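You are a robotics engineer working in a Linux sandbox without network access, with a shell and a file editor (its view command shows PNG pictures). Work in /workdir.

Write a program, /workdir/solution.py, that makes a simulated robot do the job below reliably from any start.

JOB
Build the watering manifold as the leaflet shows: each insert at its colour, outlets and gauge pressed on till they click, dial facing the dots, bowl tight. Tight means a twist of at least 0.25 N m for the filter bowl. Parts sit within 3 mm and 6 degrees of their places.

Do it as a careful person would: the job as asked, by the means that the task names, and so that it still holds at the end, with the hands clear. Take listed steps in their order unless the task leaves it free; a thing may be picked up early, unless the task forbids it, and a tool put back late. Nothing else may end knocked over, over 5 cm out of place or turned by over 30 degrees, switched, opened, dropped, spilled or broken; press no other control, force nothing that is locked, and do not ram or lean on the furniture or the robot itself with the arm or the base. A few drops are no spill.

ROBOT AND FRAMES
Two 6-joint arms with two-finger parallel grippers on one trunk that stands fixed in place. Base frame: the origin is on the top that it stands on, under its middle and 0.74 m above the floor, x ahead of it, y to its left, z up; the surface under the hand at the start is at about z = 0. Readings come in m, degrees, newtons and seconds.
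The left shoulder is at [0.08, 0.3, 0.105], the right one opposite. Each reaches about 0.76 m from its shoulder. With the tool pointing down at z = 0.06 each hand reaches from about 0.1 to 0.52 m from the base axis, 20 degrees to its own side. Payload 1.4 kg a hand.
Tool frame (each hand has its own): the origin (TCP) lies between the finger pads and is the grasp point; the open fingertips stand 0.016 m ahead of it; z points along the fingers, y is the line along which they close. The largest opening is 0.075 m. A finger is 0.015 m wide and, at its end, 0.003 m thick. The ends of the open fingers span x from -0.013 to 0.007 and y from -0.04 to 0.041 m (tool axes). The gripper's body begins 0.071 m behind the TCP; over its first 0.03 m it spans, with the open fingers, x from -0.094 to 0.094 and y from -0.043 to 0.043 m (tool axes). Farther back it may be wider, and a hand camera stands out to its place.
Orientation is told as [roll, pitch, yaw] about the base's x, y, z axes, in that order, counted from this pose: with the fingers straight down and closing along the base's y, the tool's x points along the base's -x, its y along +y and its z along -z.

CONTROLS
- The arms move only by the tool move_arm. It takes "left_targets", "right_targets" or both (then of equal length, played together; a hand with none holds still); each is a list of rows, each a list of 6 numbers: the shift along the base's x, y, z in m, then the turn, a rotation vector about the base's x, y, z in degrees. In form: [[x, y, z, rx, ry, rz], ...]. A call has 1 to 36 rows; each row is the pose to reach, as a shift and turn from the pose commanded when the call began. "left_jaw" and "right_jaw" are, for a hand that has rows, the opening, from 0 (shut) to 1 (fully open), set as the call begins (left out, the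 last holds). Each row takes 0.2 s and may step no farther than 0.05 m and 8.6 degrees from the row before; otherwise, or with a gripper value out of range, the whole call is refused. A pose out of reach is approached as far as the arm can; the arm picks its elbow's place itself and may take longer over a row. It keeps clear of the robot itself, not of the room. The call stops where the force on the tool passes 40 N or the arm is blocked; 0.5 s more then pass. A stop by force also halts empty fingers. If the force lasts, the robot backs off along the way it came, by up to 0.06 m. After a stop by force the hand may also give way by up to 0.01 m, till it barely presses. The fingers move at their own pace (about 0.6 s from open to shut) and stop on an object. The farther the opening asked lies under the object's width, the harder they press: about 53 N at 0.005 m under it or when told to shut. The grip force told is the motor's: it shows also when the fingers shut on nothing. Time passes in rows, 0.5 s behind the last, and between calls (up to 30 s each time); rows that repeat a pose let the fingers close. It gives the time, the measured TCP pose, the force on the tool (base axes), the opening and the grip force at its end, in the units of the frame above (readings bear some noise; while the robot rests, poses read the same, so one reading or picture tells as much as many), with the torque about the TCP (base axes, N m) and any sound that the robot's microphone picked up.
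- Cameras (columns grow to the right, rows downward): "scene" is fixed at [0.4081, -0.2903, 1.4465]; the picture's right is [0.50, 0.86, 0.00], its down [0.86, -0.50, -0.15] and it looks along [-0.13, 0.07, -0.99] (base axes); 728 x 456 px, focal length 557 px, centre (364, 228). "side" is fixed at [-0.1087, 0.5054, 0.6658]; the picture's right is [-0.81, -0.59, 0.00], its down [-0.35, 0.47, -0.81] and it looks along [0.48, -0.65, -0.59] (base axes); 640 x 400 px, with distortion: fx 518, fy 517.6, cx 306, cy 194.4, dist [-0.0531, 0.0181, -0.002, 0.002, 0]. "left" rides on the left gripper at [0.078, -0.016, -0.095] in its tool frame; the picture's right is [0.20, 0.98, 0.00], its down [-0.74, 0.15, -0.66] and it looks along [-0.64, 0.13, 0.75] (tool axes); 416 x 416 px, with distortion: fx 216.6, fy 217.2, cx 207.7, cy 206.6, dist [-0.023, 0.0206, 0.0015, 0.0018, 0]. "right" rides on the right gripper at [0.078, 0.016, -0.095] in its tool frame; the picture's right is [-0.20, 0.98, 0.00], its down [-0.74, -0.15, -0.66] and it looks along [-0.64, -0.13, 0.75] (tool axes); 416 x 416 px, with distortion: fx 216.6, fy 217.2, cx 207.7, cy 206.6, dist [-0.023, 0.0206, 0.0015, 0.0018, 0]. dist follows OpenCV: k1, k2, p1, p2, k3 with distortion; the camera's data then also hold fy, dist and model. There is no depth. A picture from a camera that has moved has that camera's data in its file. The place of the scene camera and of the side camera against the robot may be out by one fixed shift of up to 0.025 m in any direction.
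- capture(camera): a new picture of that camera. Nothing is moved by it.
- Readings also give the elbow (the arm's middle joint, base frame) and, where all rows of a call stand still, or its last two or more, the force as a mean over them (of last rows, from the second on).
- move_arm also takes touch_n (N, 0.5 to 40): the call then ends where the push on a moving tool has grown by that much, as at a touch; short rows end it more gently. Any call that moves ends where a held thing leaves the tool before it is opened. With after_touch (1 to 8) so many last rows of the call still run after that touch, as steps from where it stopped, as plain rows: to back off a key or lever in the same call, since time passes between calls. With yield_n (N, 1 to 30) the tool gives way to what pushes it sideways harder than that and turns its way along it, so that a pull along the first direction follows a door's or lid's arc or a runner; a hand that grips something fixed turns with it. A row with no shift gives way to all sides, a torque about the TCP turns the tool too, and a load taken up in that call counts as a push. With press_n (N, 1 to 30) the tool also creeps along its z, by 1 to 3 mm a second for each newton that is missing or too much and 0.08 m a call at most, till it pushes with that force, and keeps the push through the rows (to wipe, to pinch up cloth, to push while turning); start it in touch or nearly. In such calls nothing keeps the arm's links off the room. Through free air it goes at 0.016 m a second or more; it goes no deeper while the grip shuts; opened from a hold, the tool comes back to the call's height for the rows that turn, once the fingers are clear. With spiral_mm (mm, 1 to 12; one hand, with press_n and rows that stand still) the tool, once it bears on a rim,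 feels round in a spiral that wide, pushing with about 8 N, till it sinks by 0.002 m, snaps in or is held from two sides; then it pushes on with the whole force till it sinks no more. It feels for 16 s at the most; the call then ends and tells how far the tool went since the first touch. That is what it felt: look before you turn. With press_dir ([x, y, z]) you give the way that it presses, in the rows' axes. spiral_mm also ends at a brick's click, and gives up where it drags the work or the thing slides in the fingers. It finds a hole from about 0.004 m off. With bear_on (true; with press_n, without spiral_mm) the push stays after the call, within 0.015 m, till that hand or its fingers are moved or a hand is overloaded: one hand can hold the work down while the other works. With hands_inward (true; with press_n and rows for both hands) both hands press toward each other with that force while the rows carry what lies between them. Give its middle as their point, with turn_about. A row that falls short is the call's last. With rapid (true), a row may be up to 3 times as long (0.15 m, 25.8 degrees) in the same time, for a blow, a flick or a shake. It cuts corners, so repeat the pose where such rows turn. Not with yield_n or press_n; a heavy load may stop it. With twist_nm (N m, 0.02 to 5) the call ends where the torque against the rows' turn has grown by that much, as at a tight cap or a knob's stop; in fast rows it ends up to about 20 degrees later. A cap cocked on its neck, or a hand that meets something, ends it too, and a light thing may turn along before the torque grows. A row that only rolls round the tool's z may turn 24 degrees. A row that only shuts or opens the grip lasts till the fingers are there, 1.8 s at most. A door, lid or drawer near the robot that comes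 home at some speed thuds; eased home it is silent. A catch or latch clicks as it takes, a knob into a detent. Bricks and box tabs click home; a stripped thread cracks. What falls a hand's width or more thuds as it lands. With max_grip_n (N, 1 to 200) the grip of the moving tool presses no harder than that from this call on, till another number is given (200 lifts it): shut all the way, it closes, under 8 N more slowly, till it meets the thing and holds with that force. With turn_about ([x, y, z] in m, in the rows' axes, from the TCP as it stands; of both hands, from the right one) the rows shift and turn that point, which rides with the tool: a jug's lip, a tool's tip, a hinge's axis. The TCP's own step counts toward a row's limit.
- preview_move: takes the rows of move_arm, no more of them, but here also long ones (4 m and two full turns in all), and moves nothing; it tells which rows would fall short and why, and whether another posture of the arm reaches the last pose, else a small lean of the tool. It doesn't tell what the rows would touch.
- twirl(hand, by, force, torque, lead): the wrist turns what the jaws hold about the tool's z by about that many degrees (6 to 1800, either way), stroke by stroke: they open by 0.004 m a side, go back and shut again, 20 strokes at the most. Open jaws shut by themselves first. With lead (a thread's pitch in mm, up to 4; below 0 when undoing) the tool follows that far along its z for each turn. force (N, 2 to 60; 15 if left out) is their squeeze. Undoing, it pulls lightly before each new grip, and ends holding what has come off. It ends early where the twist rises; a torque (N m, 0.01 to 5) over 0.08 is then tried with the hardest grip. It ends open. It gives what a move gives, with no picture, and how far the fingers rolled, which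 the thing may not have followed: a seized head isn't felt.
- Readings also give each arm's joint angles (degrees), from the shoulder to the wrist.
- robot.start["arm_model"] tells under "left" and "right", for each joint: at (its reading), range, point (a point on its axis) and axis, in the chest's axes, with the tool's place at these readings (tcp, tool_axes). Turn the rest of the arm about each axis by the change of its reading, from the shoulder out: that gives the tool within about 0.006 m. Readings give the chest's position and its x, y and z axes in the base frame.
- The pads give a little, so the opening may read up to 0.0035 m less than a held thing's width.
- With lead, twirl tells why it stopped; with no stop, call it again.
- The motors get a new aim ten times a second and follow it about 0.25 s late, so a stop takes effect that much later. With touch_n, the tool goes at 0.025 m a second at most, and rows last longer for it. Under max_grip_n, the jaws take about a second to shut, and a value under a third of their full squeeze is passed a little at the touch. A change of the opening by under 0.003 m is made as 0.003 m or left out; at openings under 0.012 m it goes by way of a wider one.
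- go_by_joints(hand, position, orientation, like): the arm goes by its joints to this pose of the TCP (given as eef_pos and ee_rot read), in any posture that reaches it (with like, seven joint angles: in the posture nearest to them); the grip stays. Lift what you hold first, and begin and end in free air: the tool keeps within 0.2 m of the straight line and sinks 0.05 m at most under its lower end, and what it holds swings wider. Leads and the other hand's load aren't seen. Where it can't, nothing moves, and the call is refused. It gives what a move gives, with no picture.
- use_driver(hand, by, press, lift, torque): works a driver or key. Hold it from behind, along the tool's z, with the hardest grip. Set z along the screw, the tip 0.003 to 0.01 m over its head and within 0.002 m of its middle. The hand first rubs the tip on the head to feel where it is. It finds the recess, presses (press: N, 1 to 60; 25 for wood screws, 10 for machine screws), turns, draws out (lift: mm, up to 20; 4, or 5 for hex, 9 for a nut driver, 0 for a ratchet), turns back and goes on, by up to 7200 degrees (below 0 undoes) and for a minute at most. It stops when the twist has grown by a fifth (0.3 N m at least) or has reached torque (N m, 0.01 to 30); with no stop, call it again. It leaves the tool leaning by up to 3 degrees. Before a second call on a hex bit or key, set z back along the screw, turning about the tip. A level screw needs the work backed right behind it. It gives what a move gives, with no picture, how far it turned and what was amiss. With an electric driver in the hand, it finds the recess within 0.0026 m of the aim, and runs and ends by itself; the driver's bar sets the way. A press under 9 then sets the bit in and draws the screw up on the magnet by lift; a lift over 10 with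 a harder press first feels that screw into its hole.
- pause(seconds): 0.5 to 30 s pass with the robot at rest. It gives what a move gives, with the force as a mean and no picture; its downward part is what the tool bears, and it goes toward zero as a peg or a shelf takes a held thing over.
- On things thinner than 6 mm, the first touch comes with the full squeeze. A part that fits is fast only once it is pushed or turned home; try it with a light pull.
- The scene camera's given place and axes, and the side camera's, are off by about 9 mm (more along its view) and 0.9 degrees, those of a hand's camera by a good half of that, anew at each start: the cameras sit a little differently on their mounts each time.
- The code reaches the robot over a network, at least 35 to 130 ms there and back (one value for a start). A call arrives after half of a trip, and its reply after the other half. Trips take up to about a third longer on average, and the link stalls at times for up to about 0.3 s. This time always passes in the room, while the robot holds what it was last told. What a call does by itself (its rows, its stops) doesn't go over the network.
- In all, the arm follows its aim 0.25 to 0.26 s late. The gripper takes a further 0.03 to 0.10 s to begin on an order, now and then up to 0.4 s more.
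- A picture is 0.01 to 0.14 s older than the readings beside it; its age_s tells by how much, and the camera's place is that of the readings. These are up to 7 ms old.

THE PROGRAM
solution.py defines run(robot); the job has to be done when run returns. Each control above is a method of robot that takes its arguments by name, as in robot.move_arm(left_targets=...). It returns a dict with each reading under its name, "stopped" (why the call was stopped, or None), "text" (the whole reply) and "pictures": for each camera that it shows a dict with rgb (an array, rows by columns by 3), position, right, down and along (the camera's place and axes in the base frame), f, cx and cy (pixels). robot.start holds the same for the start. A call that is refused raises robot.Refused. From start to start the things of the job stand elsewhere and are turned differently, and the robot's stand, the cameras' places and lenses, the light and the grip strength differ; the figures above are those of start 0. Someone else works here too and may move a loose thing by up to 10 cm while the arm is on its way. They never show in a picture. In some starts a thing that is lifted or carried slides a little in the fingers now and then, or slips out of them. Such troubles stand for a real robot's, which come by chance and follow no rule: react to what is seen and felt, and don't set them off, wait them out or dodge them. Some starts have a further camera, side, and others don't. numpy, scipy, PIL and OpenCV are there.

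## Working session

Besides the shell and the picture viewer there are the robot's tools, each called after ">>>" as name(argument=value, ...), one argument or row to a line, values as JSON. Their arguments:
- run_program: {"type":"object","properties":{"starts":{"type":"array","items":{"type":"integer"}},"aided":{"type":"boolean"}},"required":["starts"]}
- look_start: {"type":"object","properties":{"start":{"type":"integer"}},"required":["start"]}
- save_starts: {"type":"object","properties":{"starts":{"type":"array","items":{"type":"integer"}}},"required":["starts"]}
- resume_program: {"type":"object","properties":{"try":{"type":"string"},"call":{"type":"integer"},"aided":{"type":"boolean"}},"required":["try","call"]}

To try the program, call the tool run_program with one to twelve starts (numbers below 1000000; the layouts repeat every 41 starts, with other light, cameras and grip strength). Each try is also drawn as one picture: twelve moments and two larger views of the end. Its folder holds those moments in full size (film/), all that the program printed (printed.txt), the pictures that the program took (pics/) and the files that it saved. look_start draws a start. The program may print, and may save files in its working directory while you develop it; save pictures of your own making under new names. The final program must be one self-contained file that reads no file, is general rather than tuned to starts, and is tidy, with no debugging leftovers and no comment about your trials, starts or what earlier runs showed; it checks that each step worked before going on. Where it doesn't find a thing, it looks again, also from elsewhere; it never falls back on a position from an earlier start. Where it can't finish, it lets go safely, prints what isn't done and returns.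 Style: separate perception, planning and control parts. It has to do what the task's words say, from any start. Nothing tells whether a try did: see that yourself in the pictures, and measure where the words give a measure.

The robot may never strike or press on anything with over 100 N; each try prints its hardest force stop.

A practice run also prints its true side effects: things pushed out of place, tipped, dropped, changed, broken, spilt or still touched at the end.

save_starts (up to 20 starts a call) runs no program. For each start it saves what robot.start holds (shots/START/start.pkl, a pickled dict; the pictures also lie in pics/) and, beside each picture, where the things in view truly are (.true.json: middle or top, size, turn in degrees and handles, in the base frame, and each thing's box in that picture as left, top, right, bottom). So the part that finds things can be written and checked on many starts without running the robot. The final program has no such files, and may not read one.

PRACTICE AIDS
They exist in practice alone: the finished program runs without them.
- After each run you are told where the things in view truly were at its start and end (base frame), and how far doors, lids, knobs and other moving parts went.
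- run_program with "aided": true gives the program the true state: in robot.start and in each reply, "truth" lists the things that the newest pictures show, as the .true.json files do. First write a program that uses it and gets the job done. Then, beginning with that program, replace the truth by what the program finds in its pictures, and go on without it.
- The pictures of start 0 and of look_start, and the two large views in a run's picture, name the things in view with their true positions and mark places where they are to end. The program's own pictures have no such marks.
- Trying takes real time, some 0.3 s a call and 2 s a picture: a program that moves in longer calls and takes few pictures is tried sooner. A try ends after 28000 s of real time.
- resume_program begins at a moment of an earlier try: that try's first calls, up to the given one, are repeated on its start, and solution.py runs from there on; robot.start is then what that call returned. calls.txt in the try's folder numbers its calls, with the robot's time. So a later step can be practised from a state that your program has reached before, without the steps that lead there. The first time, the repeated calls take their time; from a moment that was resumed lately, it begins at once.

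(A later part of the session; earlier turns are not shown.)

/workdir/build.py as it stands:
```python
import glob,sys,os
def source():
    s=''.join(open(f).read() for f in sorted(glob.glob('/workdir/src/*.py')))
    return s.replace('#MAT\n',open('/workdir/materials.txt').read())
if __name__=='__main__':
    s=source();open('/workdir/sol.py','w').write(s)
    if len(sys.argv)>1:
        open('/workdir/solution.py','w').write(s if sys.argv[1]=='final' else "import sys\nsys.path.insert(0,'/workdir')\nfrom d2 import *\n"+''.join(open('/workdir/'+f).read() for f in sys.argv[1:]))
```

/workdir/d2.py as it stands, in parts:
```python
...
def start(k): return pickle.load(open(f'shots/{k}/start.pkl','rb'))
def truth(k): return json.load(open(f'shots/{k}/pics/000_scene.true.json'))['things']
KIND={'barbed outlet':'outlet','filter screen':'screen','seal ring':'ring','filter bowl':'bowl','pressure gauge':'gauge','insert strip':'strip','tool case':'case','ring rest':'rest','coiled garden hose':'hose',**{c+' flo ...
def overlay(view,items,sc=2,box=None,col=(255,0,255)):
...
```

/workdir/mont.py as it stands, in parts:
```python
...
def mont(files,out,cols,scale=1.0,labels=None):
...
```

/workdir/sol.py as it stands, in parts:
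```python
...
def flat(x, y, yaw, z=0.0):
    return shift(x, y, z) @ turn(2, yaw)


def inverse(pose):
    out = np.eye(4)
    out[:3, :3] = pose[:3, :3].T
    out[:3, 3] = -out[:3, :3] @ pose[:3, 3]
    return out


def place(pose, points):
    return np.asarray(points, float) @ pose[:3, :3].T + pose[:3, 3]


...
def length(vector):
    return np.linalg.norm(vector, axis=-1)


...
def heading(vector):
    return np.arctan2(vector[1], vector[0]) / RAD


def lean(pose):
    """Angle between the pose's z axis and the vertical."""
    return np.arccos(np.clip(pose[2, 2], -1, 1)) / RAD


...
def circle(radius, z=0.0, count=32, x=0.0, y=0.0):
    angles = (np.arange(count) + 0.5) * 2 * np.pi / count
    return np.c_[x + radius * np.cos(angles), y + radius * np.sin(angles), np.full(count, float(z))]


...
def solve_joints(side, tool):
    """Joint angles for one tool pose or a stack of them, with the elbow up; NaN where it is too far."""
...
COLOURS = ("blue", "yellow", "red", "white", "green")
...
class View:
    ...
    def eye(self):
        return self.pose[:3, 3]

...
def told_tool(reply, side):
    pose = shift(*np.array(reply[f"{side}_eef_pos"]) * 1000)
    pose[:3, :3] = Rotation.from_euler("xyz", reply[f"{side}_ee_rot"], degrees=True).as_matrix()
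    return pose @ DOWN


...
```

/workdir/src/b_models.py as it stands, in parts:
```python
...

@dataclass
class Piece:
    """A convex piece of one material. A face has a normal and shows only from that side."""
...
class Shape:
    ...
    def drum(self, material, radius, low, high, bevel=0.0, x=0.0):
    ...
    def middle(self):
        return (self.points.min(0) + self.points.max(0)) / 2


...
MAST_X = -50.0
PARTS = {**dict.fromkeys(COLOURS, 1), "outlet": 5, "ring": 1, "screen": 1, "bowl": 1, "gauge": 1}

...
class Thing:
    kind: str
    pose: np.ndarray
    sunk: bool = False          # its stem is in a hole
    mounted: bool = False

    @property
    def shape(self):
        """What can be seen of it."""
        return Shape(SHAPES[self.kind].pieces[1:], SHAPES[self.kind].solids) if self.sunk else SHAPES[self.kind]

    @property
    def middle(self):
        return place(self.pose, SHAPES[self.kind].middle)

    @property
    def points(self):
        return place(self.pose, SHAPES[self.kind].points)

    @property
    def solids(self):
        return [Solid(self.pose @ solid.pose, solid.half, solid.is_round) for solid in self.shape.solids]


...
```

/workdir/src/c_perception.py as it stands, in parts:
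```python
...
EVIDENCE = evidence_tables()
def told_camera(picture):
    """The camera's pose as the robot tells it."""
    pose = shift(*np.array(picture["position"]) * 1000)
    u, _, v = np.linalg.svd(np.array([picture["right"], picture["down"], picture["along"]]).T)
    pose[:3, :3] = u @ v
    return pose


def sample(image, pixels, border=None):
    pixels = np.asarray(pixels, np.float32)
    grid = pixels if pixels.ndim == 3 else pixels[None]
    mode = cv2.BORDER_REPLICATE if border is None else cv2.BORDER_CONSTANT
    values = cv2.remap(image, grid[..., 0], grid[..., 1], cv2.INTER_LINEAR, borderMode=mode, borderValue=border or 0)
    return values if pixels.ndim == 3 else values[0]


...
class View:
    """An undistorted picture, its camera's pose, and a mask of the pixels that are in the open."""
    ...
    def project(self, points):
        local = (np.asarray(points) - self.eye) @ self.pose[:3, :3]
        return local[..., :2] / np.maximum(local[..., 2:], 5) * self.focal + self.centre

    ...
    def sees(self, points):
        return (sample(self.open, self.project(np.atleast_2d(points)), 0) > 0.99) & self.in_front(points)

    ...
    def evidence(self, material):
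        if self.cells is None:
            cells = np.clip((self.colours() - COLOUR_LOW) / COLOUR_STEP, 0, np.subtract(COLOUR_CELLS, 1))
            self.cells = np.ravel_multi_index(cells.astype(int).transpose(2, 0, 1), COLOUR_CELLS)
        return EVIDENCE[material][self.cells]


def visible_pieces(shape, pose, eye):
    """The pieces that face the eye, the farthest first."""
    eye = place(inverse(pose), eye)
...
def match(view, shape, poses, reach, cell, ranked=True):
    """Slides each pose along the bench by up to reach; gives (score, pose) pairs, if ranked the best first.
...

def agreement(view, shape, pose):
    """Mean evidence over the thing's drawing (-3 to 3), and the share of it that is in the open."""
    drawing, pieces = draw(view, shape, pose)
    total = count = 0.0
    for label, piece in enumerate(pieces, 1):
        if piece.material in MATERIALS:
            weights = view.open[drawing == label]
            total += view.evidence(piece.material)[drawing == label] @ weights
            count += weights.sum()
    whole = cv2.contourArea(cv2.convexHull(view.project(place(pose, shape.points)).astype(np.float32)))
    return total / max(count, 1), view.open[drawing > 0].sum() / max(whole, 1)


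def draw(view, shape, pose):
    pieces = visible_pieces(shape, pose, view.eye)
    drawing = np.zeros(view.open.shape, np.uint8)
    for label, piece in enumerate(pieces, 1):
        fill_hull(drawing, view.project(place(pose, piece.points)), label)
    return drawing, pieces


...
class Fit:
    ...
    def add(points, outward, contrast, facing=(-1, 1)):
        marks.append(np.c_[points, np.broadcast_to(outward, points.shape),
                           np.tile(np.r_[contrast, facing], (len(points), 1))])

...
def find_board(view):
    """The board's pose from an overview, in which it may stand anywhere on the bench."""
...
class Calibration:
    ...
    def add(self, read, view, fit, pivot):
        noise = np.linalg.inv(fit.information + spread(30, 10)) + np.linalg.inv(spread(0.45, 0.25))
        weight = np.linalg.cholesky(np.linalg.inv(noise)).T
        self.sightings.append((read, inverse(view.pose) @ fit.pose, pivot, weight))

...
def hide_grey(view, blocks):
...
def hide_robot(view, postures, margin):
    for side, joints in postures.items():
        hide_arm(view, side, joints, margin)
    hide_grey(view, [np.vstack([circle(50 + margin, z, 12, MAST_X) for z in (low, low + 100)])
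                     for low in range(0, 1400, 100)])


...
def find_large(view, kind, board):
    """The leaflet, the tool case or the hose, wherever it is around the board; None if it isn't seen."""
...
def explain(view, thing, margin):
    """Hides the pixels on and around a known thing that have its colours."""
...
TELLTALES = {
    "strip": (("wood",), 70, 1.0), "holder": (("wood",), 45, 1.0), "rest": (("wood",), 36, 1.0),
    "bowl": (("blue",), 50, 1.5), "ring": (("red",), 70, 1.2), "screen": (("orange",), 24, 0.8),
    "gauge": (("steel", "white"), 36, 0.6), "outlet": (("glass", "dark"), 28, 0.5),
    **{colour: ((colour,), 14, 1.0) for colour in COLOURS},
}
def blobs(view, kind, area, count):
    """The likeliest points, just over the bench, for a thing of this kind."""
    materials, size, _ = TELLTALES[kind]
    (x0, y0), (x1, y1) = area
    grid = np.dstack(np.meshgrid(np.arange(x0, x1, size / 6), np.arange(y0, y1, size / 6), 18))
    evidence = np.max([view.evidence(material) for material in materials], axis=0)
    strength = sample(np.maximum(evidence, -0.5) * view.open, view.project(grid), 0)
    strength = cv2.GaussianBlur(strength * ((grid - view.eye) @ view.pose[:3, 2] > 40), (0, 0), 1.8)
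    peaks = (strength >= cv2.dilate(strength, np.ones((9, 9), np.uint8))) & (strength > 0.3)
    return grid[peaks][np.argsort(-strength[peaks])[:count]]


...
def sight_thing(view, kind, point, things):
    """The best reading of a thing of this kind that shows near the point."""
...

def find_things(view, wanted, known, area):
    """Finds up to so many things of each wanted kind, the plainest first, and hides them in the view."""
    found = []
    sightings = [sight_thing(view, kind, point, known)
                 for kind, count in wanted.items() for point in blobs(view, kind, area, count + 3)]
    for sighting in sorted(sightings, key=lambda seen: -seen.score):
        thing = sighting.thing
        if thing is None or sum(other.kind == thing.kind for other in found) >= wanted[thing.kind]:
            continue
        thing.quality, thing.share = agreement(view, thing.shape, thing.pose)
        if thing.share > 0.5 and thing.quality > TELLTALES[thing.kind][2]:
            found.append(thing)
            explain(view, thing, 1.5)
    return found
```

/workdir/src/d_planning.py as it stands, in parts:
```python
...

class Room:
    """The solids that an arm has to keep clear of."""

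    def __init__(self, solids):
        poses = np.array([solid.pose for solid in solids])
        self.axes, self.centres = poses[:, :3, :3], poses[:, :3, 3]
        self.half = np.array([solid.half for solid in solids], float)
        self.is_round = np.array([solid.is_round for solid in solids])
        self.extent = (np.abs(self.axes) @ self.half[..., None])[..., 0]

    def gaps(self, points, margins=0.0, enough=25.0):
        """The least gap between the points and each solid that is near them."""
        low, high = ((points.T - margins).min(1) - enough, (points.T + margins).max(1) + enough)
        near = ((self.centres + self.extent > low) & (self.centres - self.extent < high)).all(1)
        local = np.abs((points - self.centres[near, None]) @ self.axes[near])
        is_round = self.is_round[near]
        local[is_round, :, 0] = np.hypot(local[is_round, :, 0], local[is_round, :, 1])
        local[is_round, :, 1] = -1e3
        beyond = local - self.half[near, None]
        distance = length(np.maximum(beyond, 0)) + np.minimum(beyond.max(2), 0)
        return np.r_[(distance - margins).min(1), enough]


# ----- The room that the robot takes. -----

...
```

View /workdir/start0/pics/000_scene.png

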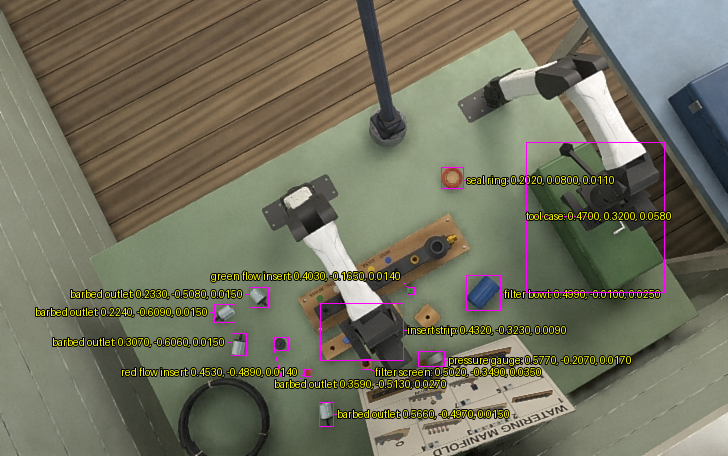

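```bash
cd /workdir; cat materials.txt; cat train.py; cat t7.py; python3 -c "
import json
for t in json.load(open('shots/1/pics/000_scene.true.json'))['things']: print(t)
"; ls runs
```

```text
    "bench": (0.6, (0.000, 0.000, 0.019), (0.017, 0.021, 0.172), (0.14, 0.21, 0.36)),
    "wood": (0.12, (0.312, -0.176, -0.092), (0.044, 0.049, 0.241), (-0.41, -0.42, 0.38)),
    "dark": (0.1, (0.037, 0.113, -0.805), (0.041, 0.074, 0.307), (0.60, 0.01, -0.02)),
    "blue": (0.01, (-0.250, 0.564, -0.425), (0.094, 0.094, 0.233), (-0.55, 0.23, 0.14)),
    "yellow": (0.01, (0.248, -0.853, -0.103), (0.040, 0.269, 0.237), (-0.72, -0.40, 0.53)),
    "red": (0.01, (0.886, -0.010, -0.466), (0.209, 0.084, 0.226), (0.40, -0.49, 0.06)),
    "white": (0.02, (0.114, 0.112, 0.252), (0.029, 0.032, 0.231), (-0.45, -0.37, 0.56)),
    "green": (0.01, (-0.394, -0.374, -0.531), (0.135, 0.088, 0.275), (0.36, 0.15, 0.66)),
    "orange": (0.01, (0.579, -0.432, -0.510), (0.125, 0.208, 0.417), (-0.80, -0.55, 0.35)),
    "brass": (0.01, (0.275, -0.522, -0.427), (0.073, 0.215, 0.386), (-0.66, -0.35, 0.33)),
    "glass": (0.02, (0.002, 0.161, -0.001), (0.030, 0.049, 0.291), (0.04, 0.43, 0.49)),
    "steel": (0.02, (0.074, 0.143, -0.026), (0.039, 0.076, 0.299), (0.10, 0.20, 0.75)),
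    "mesh": (0.005, (0.113, -0.013, -0.459), (0.093, 0.052, 0.153), (-0.70, 0.05, 0.19)),
    "paint": (0.03, (-0.136, -0.142, -0.457), (0.046, 0.065, 0.222), (0.76, 0.35, 0.40)),
    "shadow": (0.1, (0.000, 0.000, -0.500), (0.022, 0.032, 0.280), (0.30, 0.00, 0.00)),
from d2 import *
LAB=pickle.load(open('lab.pkl','rb'))
import os
if os.path.exists('lab2.pkl'):
    for k,v in pickle.load(open('lab2.pkl','rb')).items(): LAB.setdefault(k,[]).extend(v)
USE={'bench':(.6,[('bench','b')]),'wood':(.12,[('wood','board'),('wood','strip'),('hollow','ring')]),'dark':(.1,[('dark','board'),('dark','outlet'),('dark','hose')]),
'blue':(.01,[('blue','blue'),('blue','bowl'),('blue','board')]),'yellow':(.01,[('yellow','yellow'),('yellow','board')]),'red':(.01,[('red','red'),('red','ring'),('red','board')]),
'white':(.02,[('white','white'),('white','gauge'),('white','board')]),'green':(.01,[('green','green'),('green','board')]),'orange':(.01,[('orange','screen')]),'brass':(.01,[('brass','gauge'),('brass','board')]),
'glass':(.02,[('glass','outlet')]),'steel':(.02,[('steel','gauge')]),'mesh':(.005,[('steel','screen'),('mesh','screen')]),'paint':(.03,[('green','case'),('paint','case')])}
out='';rng=np.random.default_rng(0)
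for m,(share,keys) in USE.items():
    X=[np.vstack([a[rng.integers(len(a),size=30)] for s,a in LAB[k] if len(a)>2]) for k in keys if k in LAB];x=np.vstack(X)
    mu=np.median(x,0);C=np.cov(x.T)
    for i in range(30):
        d=x-mu;w=(4+3)/(4+(d@np.linalg.inv(C)*d).sum(1));mu=w@x/w.sum();C=(d.T*w)@d/len(x)
    C=C*1.3**2+np.diag([.012,.015,.08])**2;s=np.sqrt(np.diag(C));R=C/np.outer(s,s)
    f=lambda v,n:'('+', '.join(('%.*f'%(n,a)).replace('-0.000','0.000') for a in v)+')'
    out+='    "%s": (%g, %s, %s, %s),\n'%(m,share,f(mu,3),f(s,3),f([R[0,1],R[0,2],R[1,2]],2))
out+='    "shadow": (0.1, (0.000, 0.000, -0.500), (0.022, 0.032, 0.280), (0.30, 0.00, 0.00)),\n'
open('materials.txt','w').write(out)
# labelled pixels
from d2 import *
import os
B=pickle.load(open('boards.pkl','rb'));LAB={};rng=np.random.default_rng(0);ims=[]
def collect(v,F,S,P,tag,src):
    d,pieces=draw(v,S,P)
    for m in {p.material for p in pieces}:
        M=np.isin(d,[i+1 for i,p in enumerate(pieces) if p.material==m]).astype(np.uint8)
        M=(cv2.erode(M,np.ones((3,3)))>0)&(v.open>0);x=F[M]
        if len(x): LAB.setdefault((m,tag),[]).append((src,x[rng.permutation(len(x))[:60]]))
for k in sorted(map(int,os.listdir('shots'))):
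    S=start(k)
    for cam in('scene','side','right','left'):
        if cam not in S['pictures']:continue
        p=S['pictures'][cam];v=View(p,told_camera(p))
        if cam in('left','right'): hide_gripper(v,told_tool(S,cam),75,10)
        F=v.colours()
        if cam=='scene' and k in B: collect(v,F,BOARD,B[k],'board',cam)
        for t in json.load(open(f'shots/{k}/pics/000_{cam}.true.json'))['things']:
            kind=KIND.get(t['name']);b=t.get('box')
            if kind is None or not b or 10<t['tilt']<85 or t['tilt']>95 or min(b[:2])<2 or b[2]>v.size[0]-2 or b[3]>v.size[1]-2: continue
            Sh=SHAPES[kind];c=np.array(t['centre'])*1000;K=np.array([[v.focal[0],0,v.centre[0]],[0,v.focal[1],v.centre[1]],[0,0,1]])
            u=cv2.undistortPoints(np.array([[[(b[0]+b[2])/2,(b[1]+b[3])/2]]]),K,np.array(p.get('dist',np.zeros(5)),float),P=K)[0]
            x,y,_=v.on_plane(u,c[2])[0]
            if np.hypot(x-c[0],y-c[1])>70: continue
            if t['tilt']<10: poses=[flat(x,y,a,t['foot_top_z'][0]*1000) for a in([t['yaw']] if kind!='gauge' else range(0,360,20))]
            else: poses=[lying(kind,x,y,a,0,f) for a in range(0,360,15) for f in([0,1] if kind=='gauge' else[0])]
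            P=match(v,Sh,poses,10 if kind not in('case','hose','strip') else 25,1.5 if kind not in('case','hose','strip') else 3)[0][1]
            a,sh=agreement(v,Sh,P)
            if a>(-.3 if kind in('outlet','gauge','white','screen') else .6) and sh>.8:
                collect(v,F,Sh,P,kind,cam)
                if kind in('outlet','gauge','white') and rng.random()<.2: ims.append(crop(v,Sh,P,130))
        if cam=='scene':
            P=match(v,SHAPES['leaflet'],[flat(550,-200,a) for a in range(-110,-69,5)],250,8)[0][1]
            if k%41!=14: collect(v,F,SHAPES['leaflet'],P,'leaflet',cam)
            u=v.project(np.c_[rng.uniform(120,540,100),rng.uniform(-600,100,100),np.zeros(100)]);x=sample(F.astype(np.float32),u);LAB.setdefault(('bench','b'),[]).append((cam,x[length(x[:,:2])<.13]))
pickle.dump(LAB,open('lab.pkl','wb'));mont(ims[:72],'v/a.png',12)
for key in sorted(LAB):
    x=np.vstack([a for s,a in LAB[key]]);print(key,len(LAB[key]),np.median(x,0),(np.percentile(x,84,0)-np.percentile(x,16,0))/2)
{'name': 'blue flow insert', 'centre': [0.513, -0.472, 0.014], 'size': [0.017, 0.017, 0.028], 'yaw': 49.0, 'tilt': 0, 'foot_top_z': [0.0, 0.028], 'box': [494, 105, 504, 116]}
{'name': 'yellow flow insert', 'centre': [0.496, -0.32, 0.014], 'size': [0.017, 0.017, 0.028], 'yaw': -135.0, 'tilt': 0, 'foot_top_z': [0.0, 0.028], 'box': [425, 123, 434, 133]}
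{'name': 'red flow insert', 'centre': [0.397, -0.519, 0.014], 'size': [0.017, 0.017, 0.028], 'yaw': -115.0, 'tilt': 0, 'foot_top_z': [0.0, 0.028], 'box': [526, 155, 537, 164]}
{'name': 'white flow insert', 'centre': [0.492, -0.372, 0.014], 'size': [0.017, 0.017, 0.028], 'yaw': 48.0, 'tilt': 0, 'foot_top_z': [0.0, 0.028], 'box': [450, 121, 459, 132]}
{'name': 'green flow insert', 'centre': [0.539, -0.399, 0.014], 'size': [0.017, 0.017, 0.028], 'yaw': 149.0, 'tilt': 0, 'foot_top_z': [0.0, 0.028], 'box': [458, 99, 467, 109]}
{'name': 'filter screen', 'centre': [0.44, 0.058, 0.035], 'size': [0.024, 0.024, 0.07], 'yaw': 151.0, 'tilt': 0, 'foot_top_z': [0.0, 0.07], 'box': [243, 167, 261, 187]}
{'name': 'seal ring', 'centre': [0.241, -0.057, 0.011], 'size': [0.056, 0.056, 0.006], 'yaw': -85.0, 'tilt': 0, 'foot_top_z': [0.008, 0.014], 'box': [309, 253, 337, 281]}
{'name': 'barbed outlet', 'centre': [0.318, -0.57, 0.015], 'size': [0.03, 0.03, 0.053], 'yaw': -53.0, 'tilt': 90, 'foot_top_z': [0.0, 0.03], 'box': [548, 179, 573, 202]}
{'name': 'barbed outlet', 'centre': [0.304, -0.639, 0.015], 'size': [0.03, 0.03, 0.053], 'yaw': 57.0, 'tilt': 90, 'foot_top_z': [0.0, 0.03], 'box': [581, 183, 593, 200]}
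{'name': 'barbed outlet', 'centre': [0.368, -0.584, 0.027], 'size': [0.03, 0.03, 0.053], 'yaw': -93.0, 'tilt': 0, 'foot_top_z': [0.0, 0.053], 'box': [555, 159, 575, 178]}
{'name': 'barbed outlet', 'centre': [0.483, -0.651, 0.015], 'size': [0.03, 0.03, 0.053], 'yaw': -102.0, 'tilt': 90, 'foot_top_z': [0.0, 0.03], 'box': [571, 105, 599, 121]}
{'name': 'barbed outlet', 'centre': [0.508, -0.546, 0.027], 'size': [0.03, 0.03, 0.053], 'yaw': -123.0, 'tilt': 0, 'foot_top_z': [0.0, 0.053], 'box': [524, 98, 543, 118]}
{'name': 'filter bowl', 'centre': [0.474, 0.002, 0.025], 'size': [0.051, 0.051, 0.077], 'yaw': 81.0, 'tilt': 91, 'foot_top_z': [-0.005, 0.055], 'box': [265, 138, 290, 180]}
{'name': 'pressure gauge', 'centre': [0.491, -0.108, 0.01], 'size': [0.044, 0.02, 0.067], 'yaw': 5.0, 'tilt': 90, 'foot_top_z': [0.0, 0.02], 'box': [314, 136, 346, 158]}
{'name': 'tool case', 'centre': [0.47, 0.22, 0.058], 'size': [0.344, 0.154, 0.115], 'yaw': 179.0, 'tilt': 0, 'foot_top_z': [0.0, 0.115], 'box': [113, 76, 219, 263]}
{'name': 'insert strip', 'centre': [0.44, -0.44, 0.009], 'size': [0.22, 0.04, 0.018], 'yaw': -90.0, 'tilt': 0, 'foot_top_z': [0.0, 0.018], 'box': [436, 129, 543, 164]}
002_start1
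005_start1
006_start1
006_start42
006_start83
007_start83
008_start83
009_start1
009_start5
009_start9
010_start1
011_start1
```

```bash
cd /workdir; python3 -c "
from mont import mont
import cv2
mont([cv2.imread(f'v/s{k}.png') for k in (14,3,13,36)],'v/a.png',2)
"; cat mont.py
```

```text
import sys,cv2,numpy as np
def mont(files,out,cols,scale=1.0,labels=None):
    ims=[cv2.imread(f) if isinstance(f,str) else f for f in files]
    h=max(i.shape[0] for i in ims); w=max(i.shape[1] for i in ims)
    rows=(len(ims)+cols-1)//cols
    M=np.zeros((rows*h,cols*w,3),np.uint8)
    for k,i in enumerate(ims):
        M[k//cols*h:k//cols*h+i.shape[0],k%cols*w:k%cols*w+i.shape[1]]=i
    M=cv2.resize(M,None,fx=scale,fy=scale,interpolation=cv2.INTER_CUBIC if scale>1 else cv2.INTER_AREA)
    if labels:
        for k,l in enumerate(labels): cv2.putText(M,str(l),(int(k%cols*w*scale)+3,int(k//cols*h*scale)+14),0,0.5,(0,255,255),1)
    cv2.imwrite(out,M)
if __name__=='__main__':
    mont(sys.argv[4:],sys.argv[1],int(sys.argv[2]),float(sys.argv[3]),[f.split('/')[-1][:-4] if 'shots' not in f else f.split('/')[1] for f in sys.argv[4:]])
```

View /workdir/v/a.png

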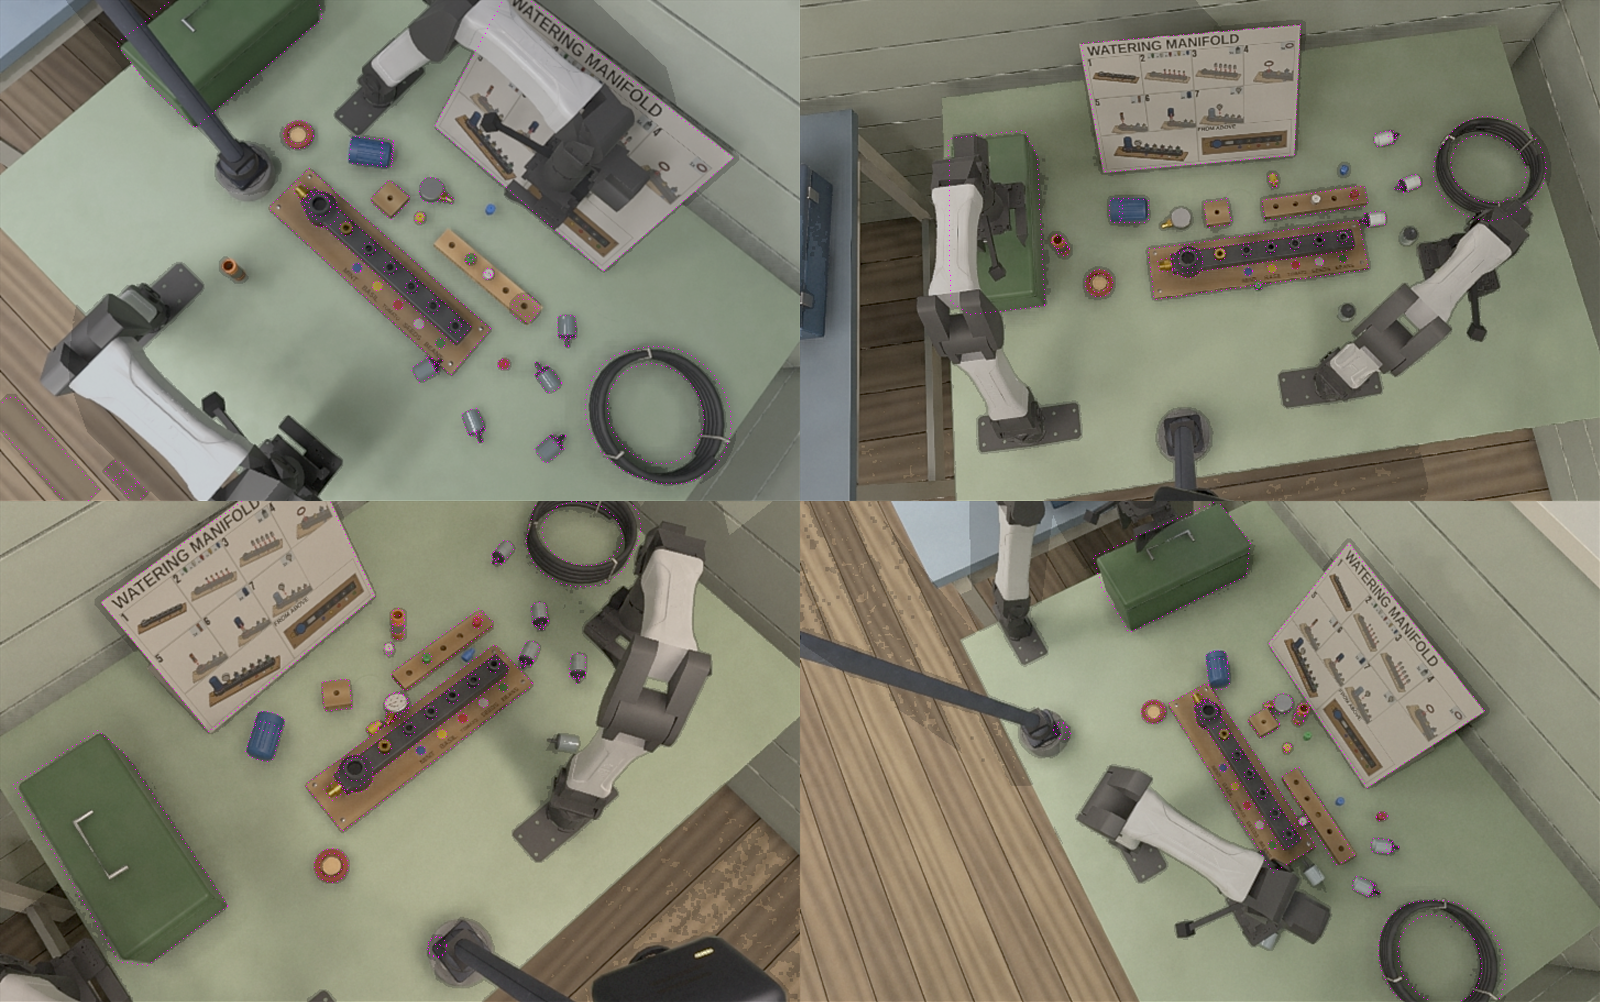

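```bash
cd /workdir; python3 - <<'EOF'
import re
p='src/c_perception.py';s=open(p).read()

s=s.replace('''def agreement(view, shape, pose):
    """Mean evidence over the thing's drawing (-3 to 3), and the share of it that is in the open."""
''','''def agreement(view, shape, pose):
    """Mean evidence over the thing's drawing (-3 to 3), and the share of it that is in the open."""
''')
s=s.replace('''def draw(view, shape, pose):
''','''def stands_out(view, shape, pose):
    """Whether bare bench, or what is known already, shows around the thing."""
    body = (draw(view, shape, pose)[0] > 0).astype(np.uint8)
    around = cv2.dilate(body, np.ones((13, 13), np.uint8)) > cv2.dilate(body, np.ones((5, 5), np.uint8))
    return (view.bare()[around] | (view.open[around] == 0)).mean() > 0.55


def draw(view, shape, pose):
''')
s=s.replace('''        return EVIDENCE[material][self.cells]
''','''        return EVIDENCE[material][self.cells]

    def bare(self):
        return np.maximum(self.evidence("bench"), self.evidence("shadow")) > -0.7
''')
s=s.replace('''    hide_grey(view, [np.vstack([circle(50 + margin, z, 12, MAST_X) for z in (low, low + 100)])
                     for low in range(0, 1400, 100)])''','''    hide_grey(view, [np.vstack([circle((50 if low else 70) + margin, z, 12, MAST_X) for z in (low, low + 100)])
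                     for low in range(0, 1400, 100)])''')
s=s.replace('''    strength = cv2.GaussianBlur(strength * ((grid - view.eye) @ view.pose[:3, 2] > 40), (0, 0), 1.8)
    peaks = (strength >= cv2.dilate(strength, np.ones((9, 9), np.uint8))) & (strength > 0.3)''','''    strength = strength * ((grid - view.eye) @ view.pose[:3, 2] > 40)
    strength = cv2.GaussianBlur(strength, (0, 0), 1.8) - cv2.GaussianBlur(np.maximum(strength, 0), (0, 0), 6)
    peaks = (strength >= cv2.dilate(strength, np.ones((9, 9), np.uint8))) & (strength > 0.15)''')
i=s.index('def find_things(')
s=s[:i]+'''def is_there(view, thing):
    quality, share = agreement(view, thing.shape, thing.pose)
    return share > 0.5 and quality > TELLTALES[thing.kind][2]


def find_things(view, wanted, known, area):
    """Finds up to so many things of each wanted kind, the plainest first, and hides them in the view."""
    found, missing = [], dict(wanted)
    for _ in range(2):
        sightings = [sight_thing(view, kind, point, known)
                     for kind, count in missing.items() if count > 0 for point in blobs(view, kind, area, count + 2)]
        for thing in (seen.thing for seen in sorted(sightings, key=lambda seen: -seen.score) if seen.thing):
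            if missing[thing.kind] > 0 and is_there(view, thing) and stands_out(view, thing.shape, thing.pose):
                thing.grain = length(thing.middle - view.eye) / view.focal[0]
                missing[thing.kind] -= 1
                found.append(thing)
                explain(view, thing, 1.5)
    return found


class World:
    """What is known to be on the bench. A part that is in a hand is not in it."""

    def __init__(self, board):
        self.things = [Thing("board", board)]
        self.overview = None

    @property
    def board(self):
        return self.things[0].pose

    def loose(self, kind):
        return [thing for thing in self.things if thing.kind == kind and not thing.mounted]

    def solids(self, without=None):
        return [solid for thing in self.things if thing is not without for solid in thing.solids]

    def survey(self, view):
        """Takes in a picture of the whole bench."""
        explain(view, self.things[0], 1)
        for kind in LARGE:
            thing = find_large(view, kind, self.board)
            if thing is not None:
                self.things = [other for other in self.things if other.kind != kind] + [thing]
                explain(view, thing, 8)
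        self.observe(view, place(self.board, (50, 50, 0)), 620, 2)
        self.overview = view

    def observe(self, view, centre, reach, margin, held=None):
        """Takes in what a picture shows within reach of the centre; what is fixed may be off by the margin."""
        area = (centre[:2] - reach, centre[:2] + reach)
        counts = {**PARTS, "rest": 1}
        for thing in self.things:
            if thing.mounted or thing.kind in ("board", *LARGE):
                explain(view, thing, margin)
                counts[thing.kind] = counts.get(thing.kind, 0) - 1
        if held is not None:
            counts[held] -= 1
        counts = {kind: count for kind, count in counts.items() if count > 0}
        self.things = [thing for thing in self.things if not self.has_gone(view, thing)]
        for wanted in ({"strip": 1, "holder": 1}, counts):
            for thing in find_things(view, wanted, self.things, area):
                self.merge(thing, wanted[thing.kind])
            for thing in self.things:
                if thing.kind in wanted:
                    explain(view, thing, margin)

    def has_gone(self, view, thing):
        """Whether the picture plainly shows that a loose thing is not where it was."""
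        if thing.mounted or thing.kind not in TELLTALES or not view.sees(thing.middle)[0]:
            return False
        pixel = length(thing.middle - view.eye) / view.focal[0]
        sight = np.linspace(thing.middle, view.eye, 60)[1:]
        if pixel > 1.5 * thing.grain + 1 or Room(self.solids(thing)).gaps(sight).min() < 5:
            return False
        _, pose = match(view, thing.shape, [thing.pose], 4 + 4 * max(pixel, thing.grain), max(pixel, 1))[0]
        return agreement(view, thing.shape, thing.pose)[1] > 0.7 and not is_there(view, Thing(thing.kind, pose, thing.sunk))

    def merge(self, thing, count):
        """Adds a sighting, unless a sharper one of the same thing is known; the oldest surplus goes."""
        twins = [old for old in self.loose(thing.kind) if length((old.middle - thing.middle)[:2]) < 22]
        if any(old.grain < 0.6 * thing.grain and length((old.middle - thing.middle)[:2]) < 5 * thing.grain for old in twins):
            return
        self.things = [old for old in self.things if old not in twins] + [thing]
        for old in self.loose(thing.kind)[:-count]:
            self.things.remove(old)
'''
open(p,'w').write(s)

p='src/b_models.py';s=open(p).read()
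s=s.replace('''    mounted: bool = False
''','''    mounted: bool = False
    grain: float = 1.0          # size of a pixel on it when it was last seen
''')
s=s.replace('''PARTS = {''','''LARGE = ("leaflet", "case", "hose")
PARTS = {''')
# move Room into models
d=open('src/d_planning.py').read();i=d.index('class Room:');j=d.index('# ----- The room that the robot takes')
room=d[i:j];open('src/d_planning.py','w').write(d[:i]+d[j:])
s=s.replace('''@dataclass
class Shape:''',room+'''@dataclass
class Shape:''')
open(p,'w').write(s)
EOF
cat > t8.py <<'EOF'
from d2 import *
import os,sys
def scene_world(k,cam='scene'):
    S=start(k);p=S['pictures'][cam];v=View(p,told_camera(p));b=find_board(v).pose;board=flat(*b[:2,3],heading(b[:,0]));v.pose=board@inverse(b)@v.pose
    hide_robot(v,{s:solve_joints(s,told_tool(S,s)) for s in('left','right')},20)
    w=World(board);w.survey(v);return v,w
def one(k):
        t0=time.time();v,w=scene_world(k);known=w.things;T=[t for t in truth(k) if KIND.get(t['name']) in PARTS];P=[t for t in known if t.kind in PARTS]
        off=np.median([t.middle-np.array(u['centre'])*1000 for t in P for u in T if KIND[u['name']]==t.kind and t.kind!='outlet'],0);off[2]=0;msg='';used=set()
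        for u in T:
            c=np.array(u['centre'])*1000+off;m=[t for t in P if t.kind==KIND[u['name']] and length((t.middle-c)[:2])<22]
            if not m: msg+=' -'+KIND[u['name']];continue
            t=m[0];used.add(t)
            if abs(t.middle[2]-c[2])>4 or abs(lean(t.pose)-u['tilt'])>20: msg+=' ~%s(%d/%d)'%(t.kind,lean(t.pose),u['tilt'])
        for t in P:
            if t not in used: msg+=' FALSE %s'%(t.kind)
        print(k,'%.1fs'%(time.time()-t0),*['no '+x for x in('leaflet','case','hose','strip','holder') if x not in[t.kind for t in known]],msg,flush=True)
        cv2.imwrite(f'v/s{k}.png',overlay(v,[(t.shape,t.pose) for t in known],1.1,col=(255,0,255)));return w
if __name__=='__main__':
    from multiprocessing import Pool
    pickle.dump(Pool(2).map(one,range(41),1),open('worlds.pkl','wb'))
EOF
python3 build.py; OMP_NUM_THREADS=1 python3 t8.py
```

```text
1 2.2s  -outlet FALSE outlet
0 2.3s no strip  -blue -yellow -white -screen -outlet -gauge FALSE gauge FALSE outlet FALSE white
2 2.4s  -outlet -outlet FALSE outlet FALSE outlet
3 2.4s  ~red(90/0) -outlet -outlet -gauge FALSE outlet FALSE outlet FALSE gauge
4 2.2s  -screen -outlet -gauge FALSE gauge FALSE outlet FALSE screen
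5 2.5s  ~white(90/0) -outlet -outlet -outlet -gauge FALSE gauge FALSE outlet
6 2.1s  ~white(90/0) -outlet FALSE outlet
7 2.2s  ~yellow(90/0) ~red(90/0) -outlet -gauge FALSE gauge FALSE outlet
8 2.4s  -white -outlet -outlet -outlet -outlet -gauge FALSE gauge FALSE white
9 2.5s  ~yellow(90/0) -white -outlet -outlet -outlet -gauge FALSE gauge FALSE white FALSE outlet
10 2.2s  -outlet -outlet FALSE outlet FALSE outlet
11 2.3s no hose  -blue -white -outlet -outlet -outlet -outlet -outlet -gauge FALSE gauge FALSE outlet FALSE outlet FALSE outlet FALSE outlet FALSE outlet FALSE white
12 2.3s  -outlet
13 2.6s  -white -outlet -gauge FALSE gauge FALSE outlet FALSE white
14 2.2s  -white -green
15 2.1s  -outlet FALSE outlet
16 2.3s  ~yellow(90/0) -outlet -outlet FALSE outlet FALSE outlet
17 2.1s  ~blue(90/0) ~yellow(90/0) -screen FALSE screen
18 2.0s  -outlet -outlet -outlet -outlet FALSE outlet FALSE outlet FALSE outlet FALSE outlet
19 2.1s  ~green(90/0) -screen -outlet FALSE outlet
20 2.3s  -outlet -outlet -outlet -gauge FALSE gauge FALSE outlet FALSE outlet
21 2.6s  ~red(90/0) -outlet -outlet -outlet -gauge FALSE gauge FALSE outlet
22 2.0s  ~yellow(90/0) -white -outlet -outlet -gauge FALSE gauge FALSE white FALSE outlet FALSE outlet
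23 2.2s  ~white(40/0) ~gauge(90/100)
24 2.4s  ~yellow(90/0) -outlet FALSE outlet
25 2.1s  -outlet FALSE outlet
26 2.1s  -white -outlet -gauge FALSE gauge FALSE outlet FALSE white
27 2.5s  -yellow ~white(90/0) -green -screen -outlet -gauge FALSE outlet FALSE gauge
28 2.2s  ~red(90/0) -white -outlet FALSE white FALSE outlet
29 2.2s  -outlet -outlet -gauge FALSE gauge FALSE outlet FALSE outlet
30 2.3s  -screen -outlet -outlet -outlet FALSE outlet FALSE outlet FALSE outlet
31 2.3s no strip  -white -outlet -gauge FALSE gauge FALSE outlet FALSE white
32 2.0s 
33 2.0s  -blue -white -outlet FALSE outlet FALSE white
34 2.2s  -outlet -gauge FALSE gauge FALSE outlet
35 2.2s  -white -outlet FALSE outlet FALSE white
36 2.1s  ~white(90/36) -green -outlet -outlet FALSE outlet FALSE outlet
37 2.0s  -white -outlet -gauge FALSE gauge FALSE white FALSE outlet
38 2.1s  -blue -red -screen -outlet -outlet FALSE screen FALSE outlet FALSE outlet
39 2.1s  -white -green -outlet FALSE outlet
40 2.1s  -gauge FALSE gauge
```

```bash
cd /workdir; python3 -c "
from d2 import *
W=pickle.load(open('worlds.pkl','rb'))
for k in (3,9,11,18,20,40):
    print(k,[(t.kind,t.middle[:2].round().tolist()) for t in W[k].things if t.kind in('gauge','outlet','white')])
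mont([cv2.imread(f'v/s{k}.png') for k in (9,11,18,40)],'v/a.png',2)
"
```

```text
3 [('outlet', [564.0, -554.0]), ('outlet', [449.0, -566.0]), ('outlet', [382.0, -474.0]), ('outlet', [999.0, -5.0]), ('outlet', [841.0, -764.0]), ('white', [439.0, -365.0]), ('gauge', [969.0, -46.0])]
9 [('gauge', [41.0, -1016.0]), ('outlet', [539.0, -525.0]), ('outlet', [368.0, -651.0]), ('white', [550.0, -440.0]), ('outlet', [371.0, -225.0])]
11 [('gauge', [783.0, 172.0]), ('outlet', [898.0, 155.0]), ('outlet', [901.0, 107.0]), ('outlet', [919.0, 207.0]), ('outlet', [962.0, 211.0]), ('outlet', [865.0, 192.0]), ('white', [921.0, 183.0])]
18 [('gauge', [508.0, -185.0]), ('outlet', [553.0, -550.0]), ('outlet', [816.0, -800.0]), ('outlet', [51.0, -7.0]), ('outlet', [812.0, -526.0]), ('white', [479.0, -363.0]), ('outlet', [49.0, 28.0])]
20 [('gauge', [50.0, -988.0]), ('outlet', [367.0, -610.0]), ('outlet', [514.0, -576.0]), ('outlet', [394.0, -154.0]), ('outlet', [843.0, -198.0]), ('white', [488.0, -467.0])]
40 [('gauge', [-85.0, -620.0]), ('outlet', [432.0, -540.0]), ('outlet', [522.0, -500.0]), ('outlet', [322.0, -409.0]), ('outlet', [359.0, -533.0]), ('outlet', [270.0, -476.0]), ('white', [450.0, -337.0])]
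```

View /workdir/v/a.png

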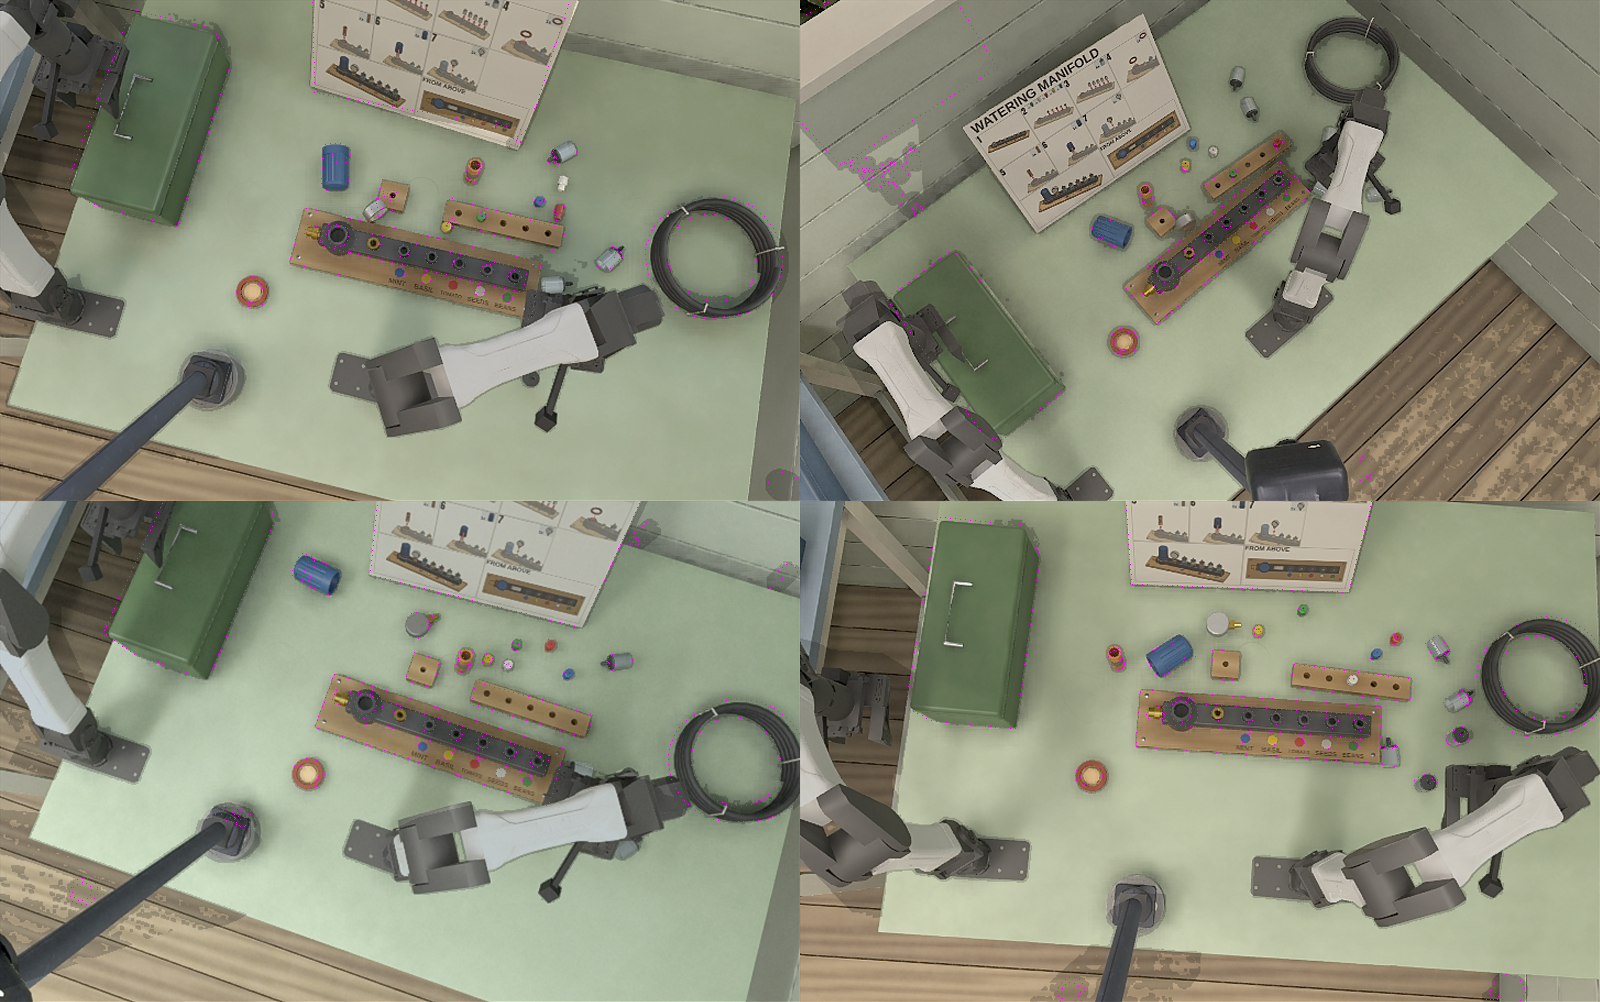

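```bash
cd /workdir; cat > t9.py <<'EOF'
from d2 import *
W=pickle.load(open('worlds.pkl','rb'));R={};ims=[]
mast=Shape().drum('dark',50,0,20).drum('dark',30,20,70).drum('dark',22,70,250)
for k in range(41):
    w=W[k];v=w.overview;v.open[:]=1;B=w.board
    for t in truth(k): R.setdefault(KIND[t['name']] if KIND[t['name']] not in COLOURS else 'insert',[]).append(place(inverse(B),np.array(t['centre'])*1000))
    L=[t for t in w.things if t.kind=='leaflet'][0].pose
    s,P=match(v,mast,[flat(0,0,0)],130,3)[0]
    g=np.dstack(np.meshgrid(np.arange(-600,1100,4.),np.arange(-1100,700,4.),0));u=v.project(g[:,::1]);
    ev=sample(v.evidence('bench'),u,-3);im=sample(v.rgb,u,0)[...,::-1].astype(np.uint8).copy()
    m=cv2.morphologyEx((ev>-.5).astype(np.uint8),cv2.MORPH_OPEN,np.ones((7,7)));im[m>0]=(im[m>0]*.6+(0,100,0))
    ims.append(np.ascontiguousarray(im.transpose(1,0,2)[::-1,::-1]))
    print(k,'board',B[:2,3].round(),round(heading(B[:,0])),'leaf',L[:2,3].round(),round(heading(L[:,0])),'mast',P[:2,3].round(),round(s),'cam',v.eye.round(),[t['centre'][:2] for t in truth(k) if t['name']=='tool case'])
for k,a in R.items(): print(k,np.min(a,0).round(),np.max(a,0).round())
mont(ims[:24],'v/a.png',6,.6,list(range(24)))
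EOF
python3 t9.py
```

```text
0 board [ 360. -274.] -91 leaf [ 610. -195.] -102 mast [18.  3.] 13709 cam [ 413. -299. 1439.] [[0.47, 0.32]]
1 board [ 354. -356.] -90 leaf [ 613. -273.] -96 mast [ 9. 18.] 11465 cam [ 129.  -96. 1143.] [[0.47, 0.22]]
2 board [ 355. -386.] -90 leaf [ 614. -328.] -96 mast [  0. -81.] 0 cam [ 170.  -31. 1094.] [[0.47, 0.22]]
3 board [ 342. -299.] -90 leaf [ 572. -136.] -93 mast [  3. -21.] 12368 cam [ -65.  -52. 1386.] [[0.47, 0.32]]
4 board [ 346. -276.] -89 leaf [ 617. -146.] -91 mast [ 0. -6.] 477 cam [ 140.   13. 1025.] [[0.47, 0.32]]
5 board [ 347. -281.] -90 leaf [ 604. -292.] -92 mast [ 3. -6.] 5479 cam [ -60. -374. 1370.] [[0.47, 0.32]]
6 board [ 357. -272.] -90 leaf [ 634. -117.] -89 mast [-117.  117.] 14052 cam [ -43. -161. 1478.] [[0.47, 0.32]]
7 board [ 336. -298.] -91 leaf [ 613. -194.] -88 mast [ -3. -18.] 11229 cam [  63.   60. 1035.] [[0.47, 0.32]]
8 board [ 336. -345.] -90 leaf [ 596. -215.] -89 mast [-9. 24.] 6977 cam [  50. -312. 1080.] [[0.47, 0.22]]
9 board [ 287. -379.] -90 leaf [ 571. -249.] -88 mast [-3. -3.] 5682 cam [ 100. -314. 1079.] [[0.42, 0.22]]
10 board [ 324. -281.] -90 leaf [ 578. -239.] -90 mast [-18.  -6.] 7079 cam [  42. -212. 1058.] [[0.47, 0.32]]
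11 board [ 305. -361.] -90 leaf [984.  36.] -94 mast [-123.  -33.] 13387 cam [ -39.   58. 1434.] [[0.42, 0.22]]
12 board [ 329. -370.] -89 leaf [ 595. -250.] -89 mast [-21.  -3.] 12117 cam [ 430. -264. 1114.] [[0.47, 0.22]]
13 board [ 339. -266.] -90 leaf [603. -99.] -85 mast [-3. 12.] 10852 cam [  -1.  127. 1116.] [[0.47, 0.32]]Traceback (most recent call last):
  File "/workdir/t9.py", line 6, in <module>
    for t in truth(k): R.setdefault(KIND[t['name']] if KIND[t['name']] not in COLOURS else 'insert',[]).append(place(inverse(B),np.array(t['centre'])*1000))
                                                       ~~~~^^^^^^^^^^^
KeyError: 'leaflet'
```

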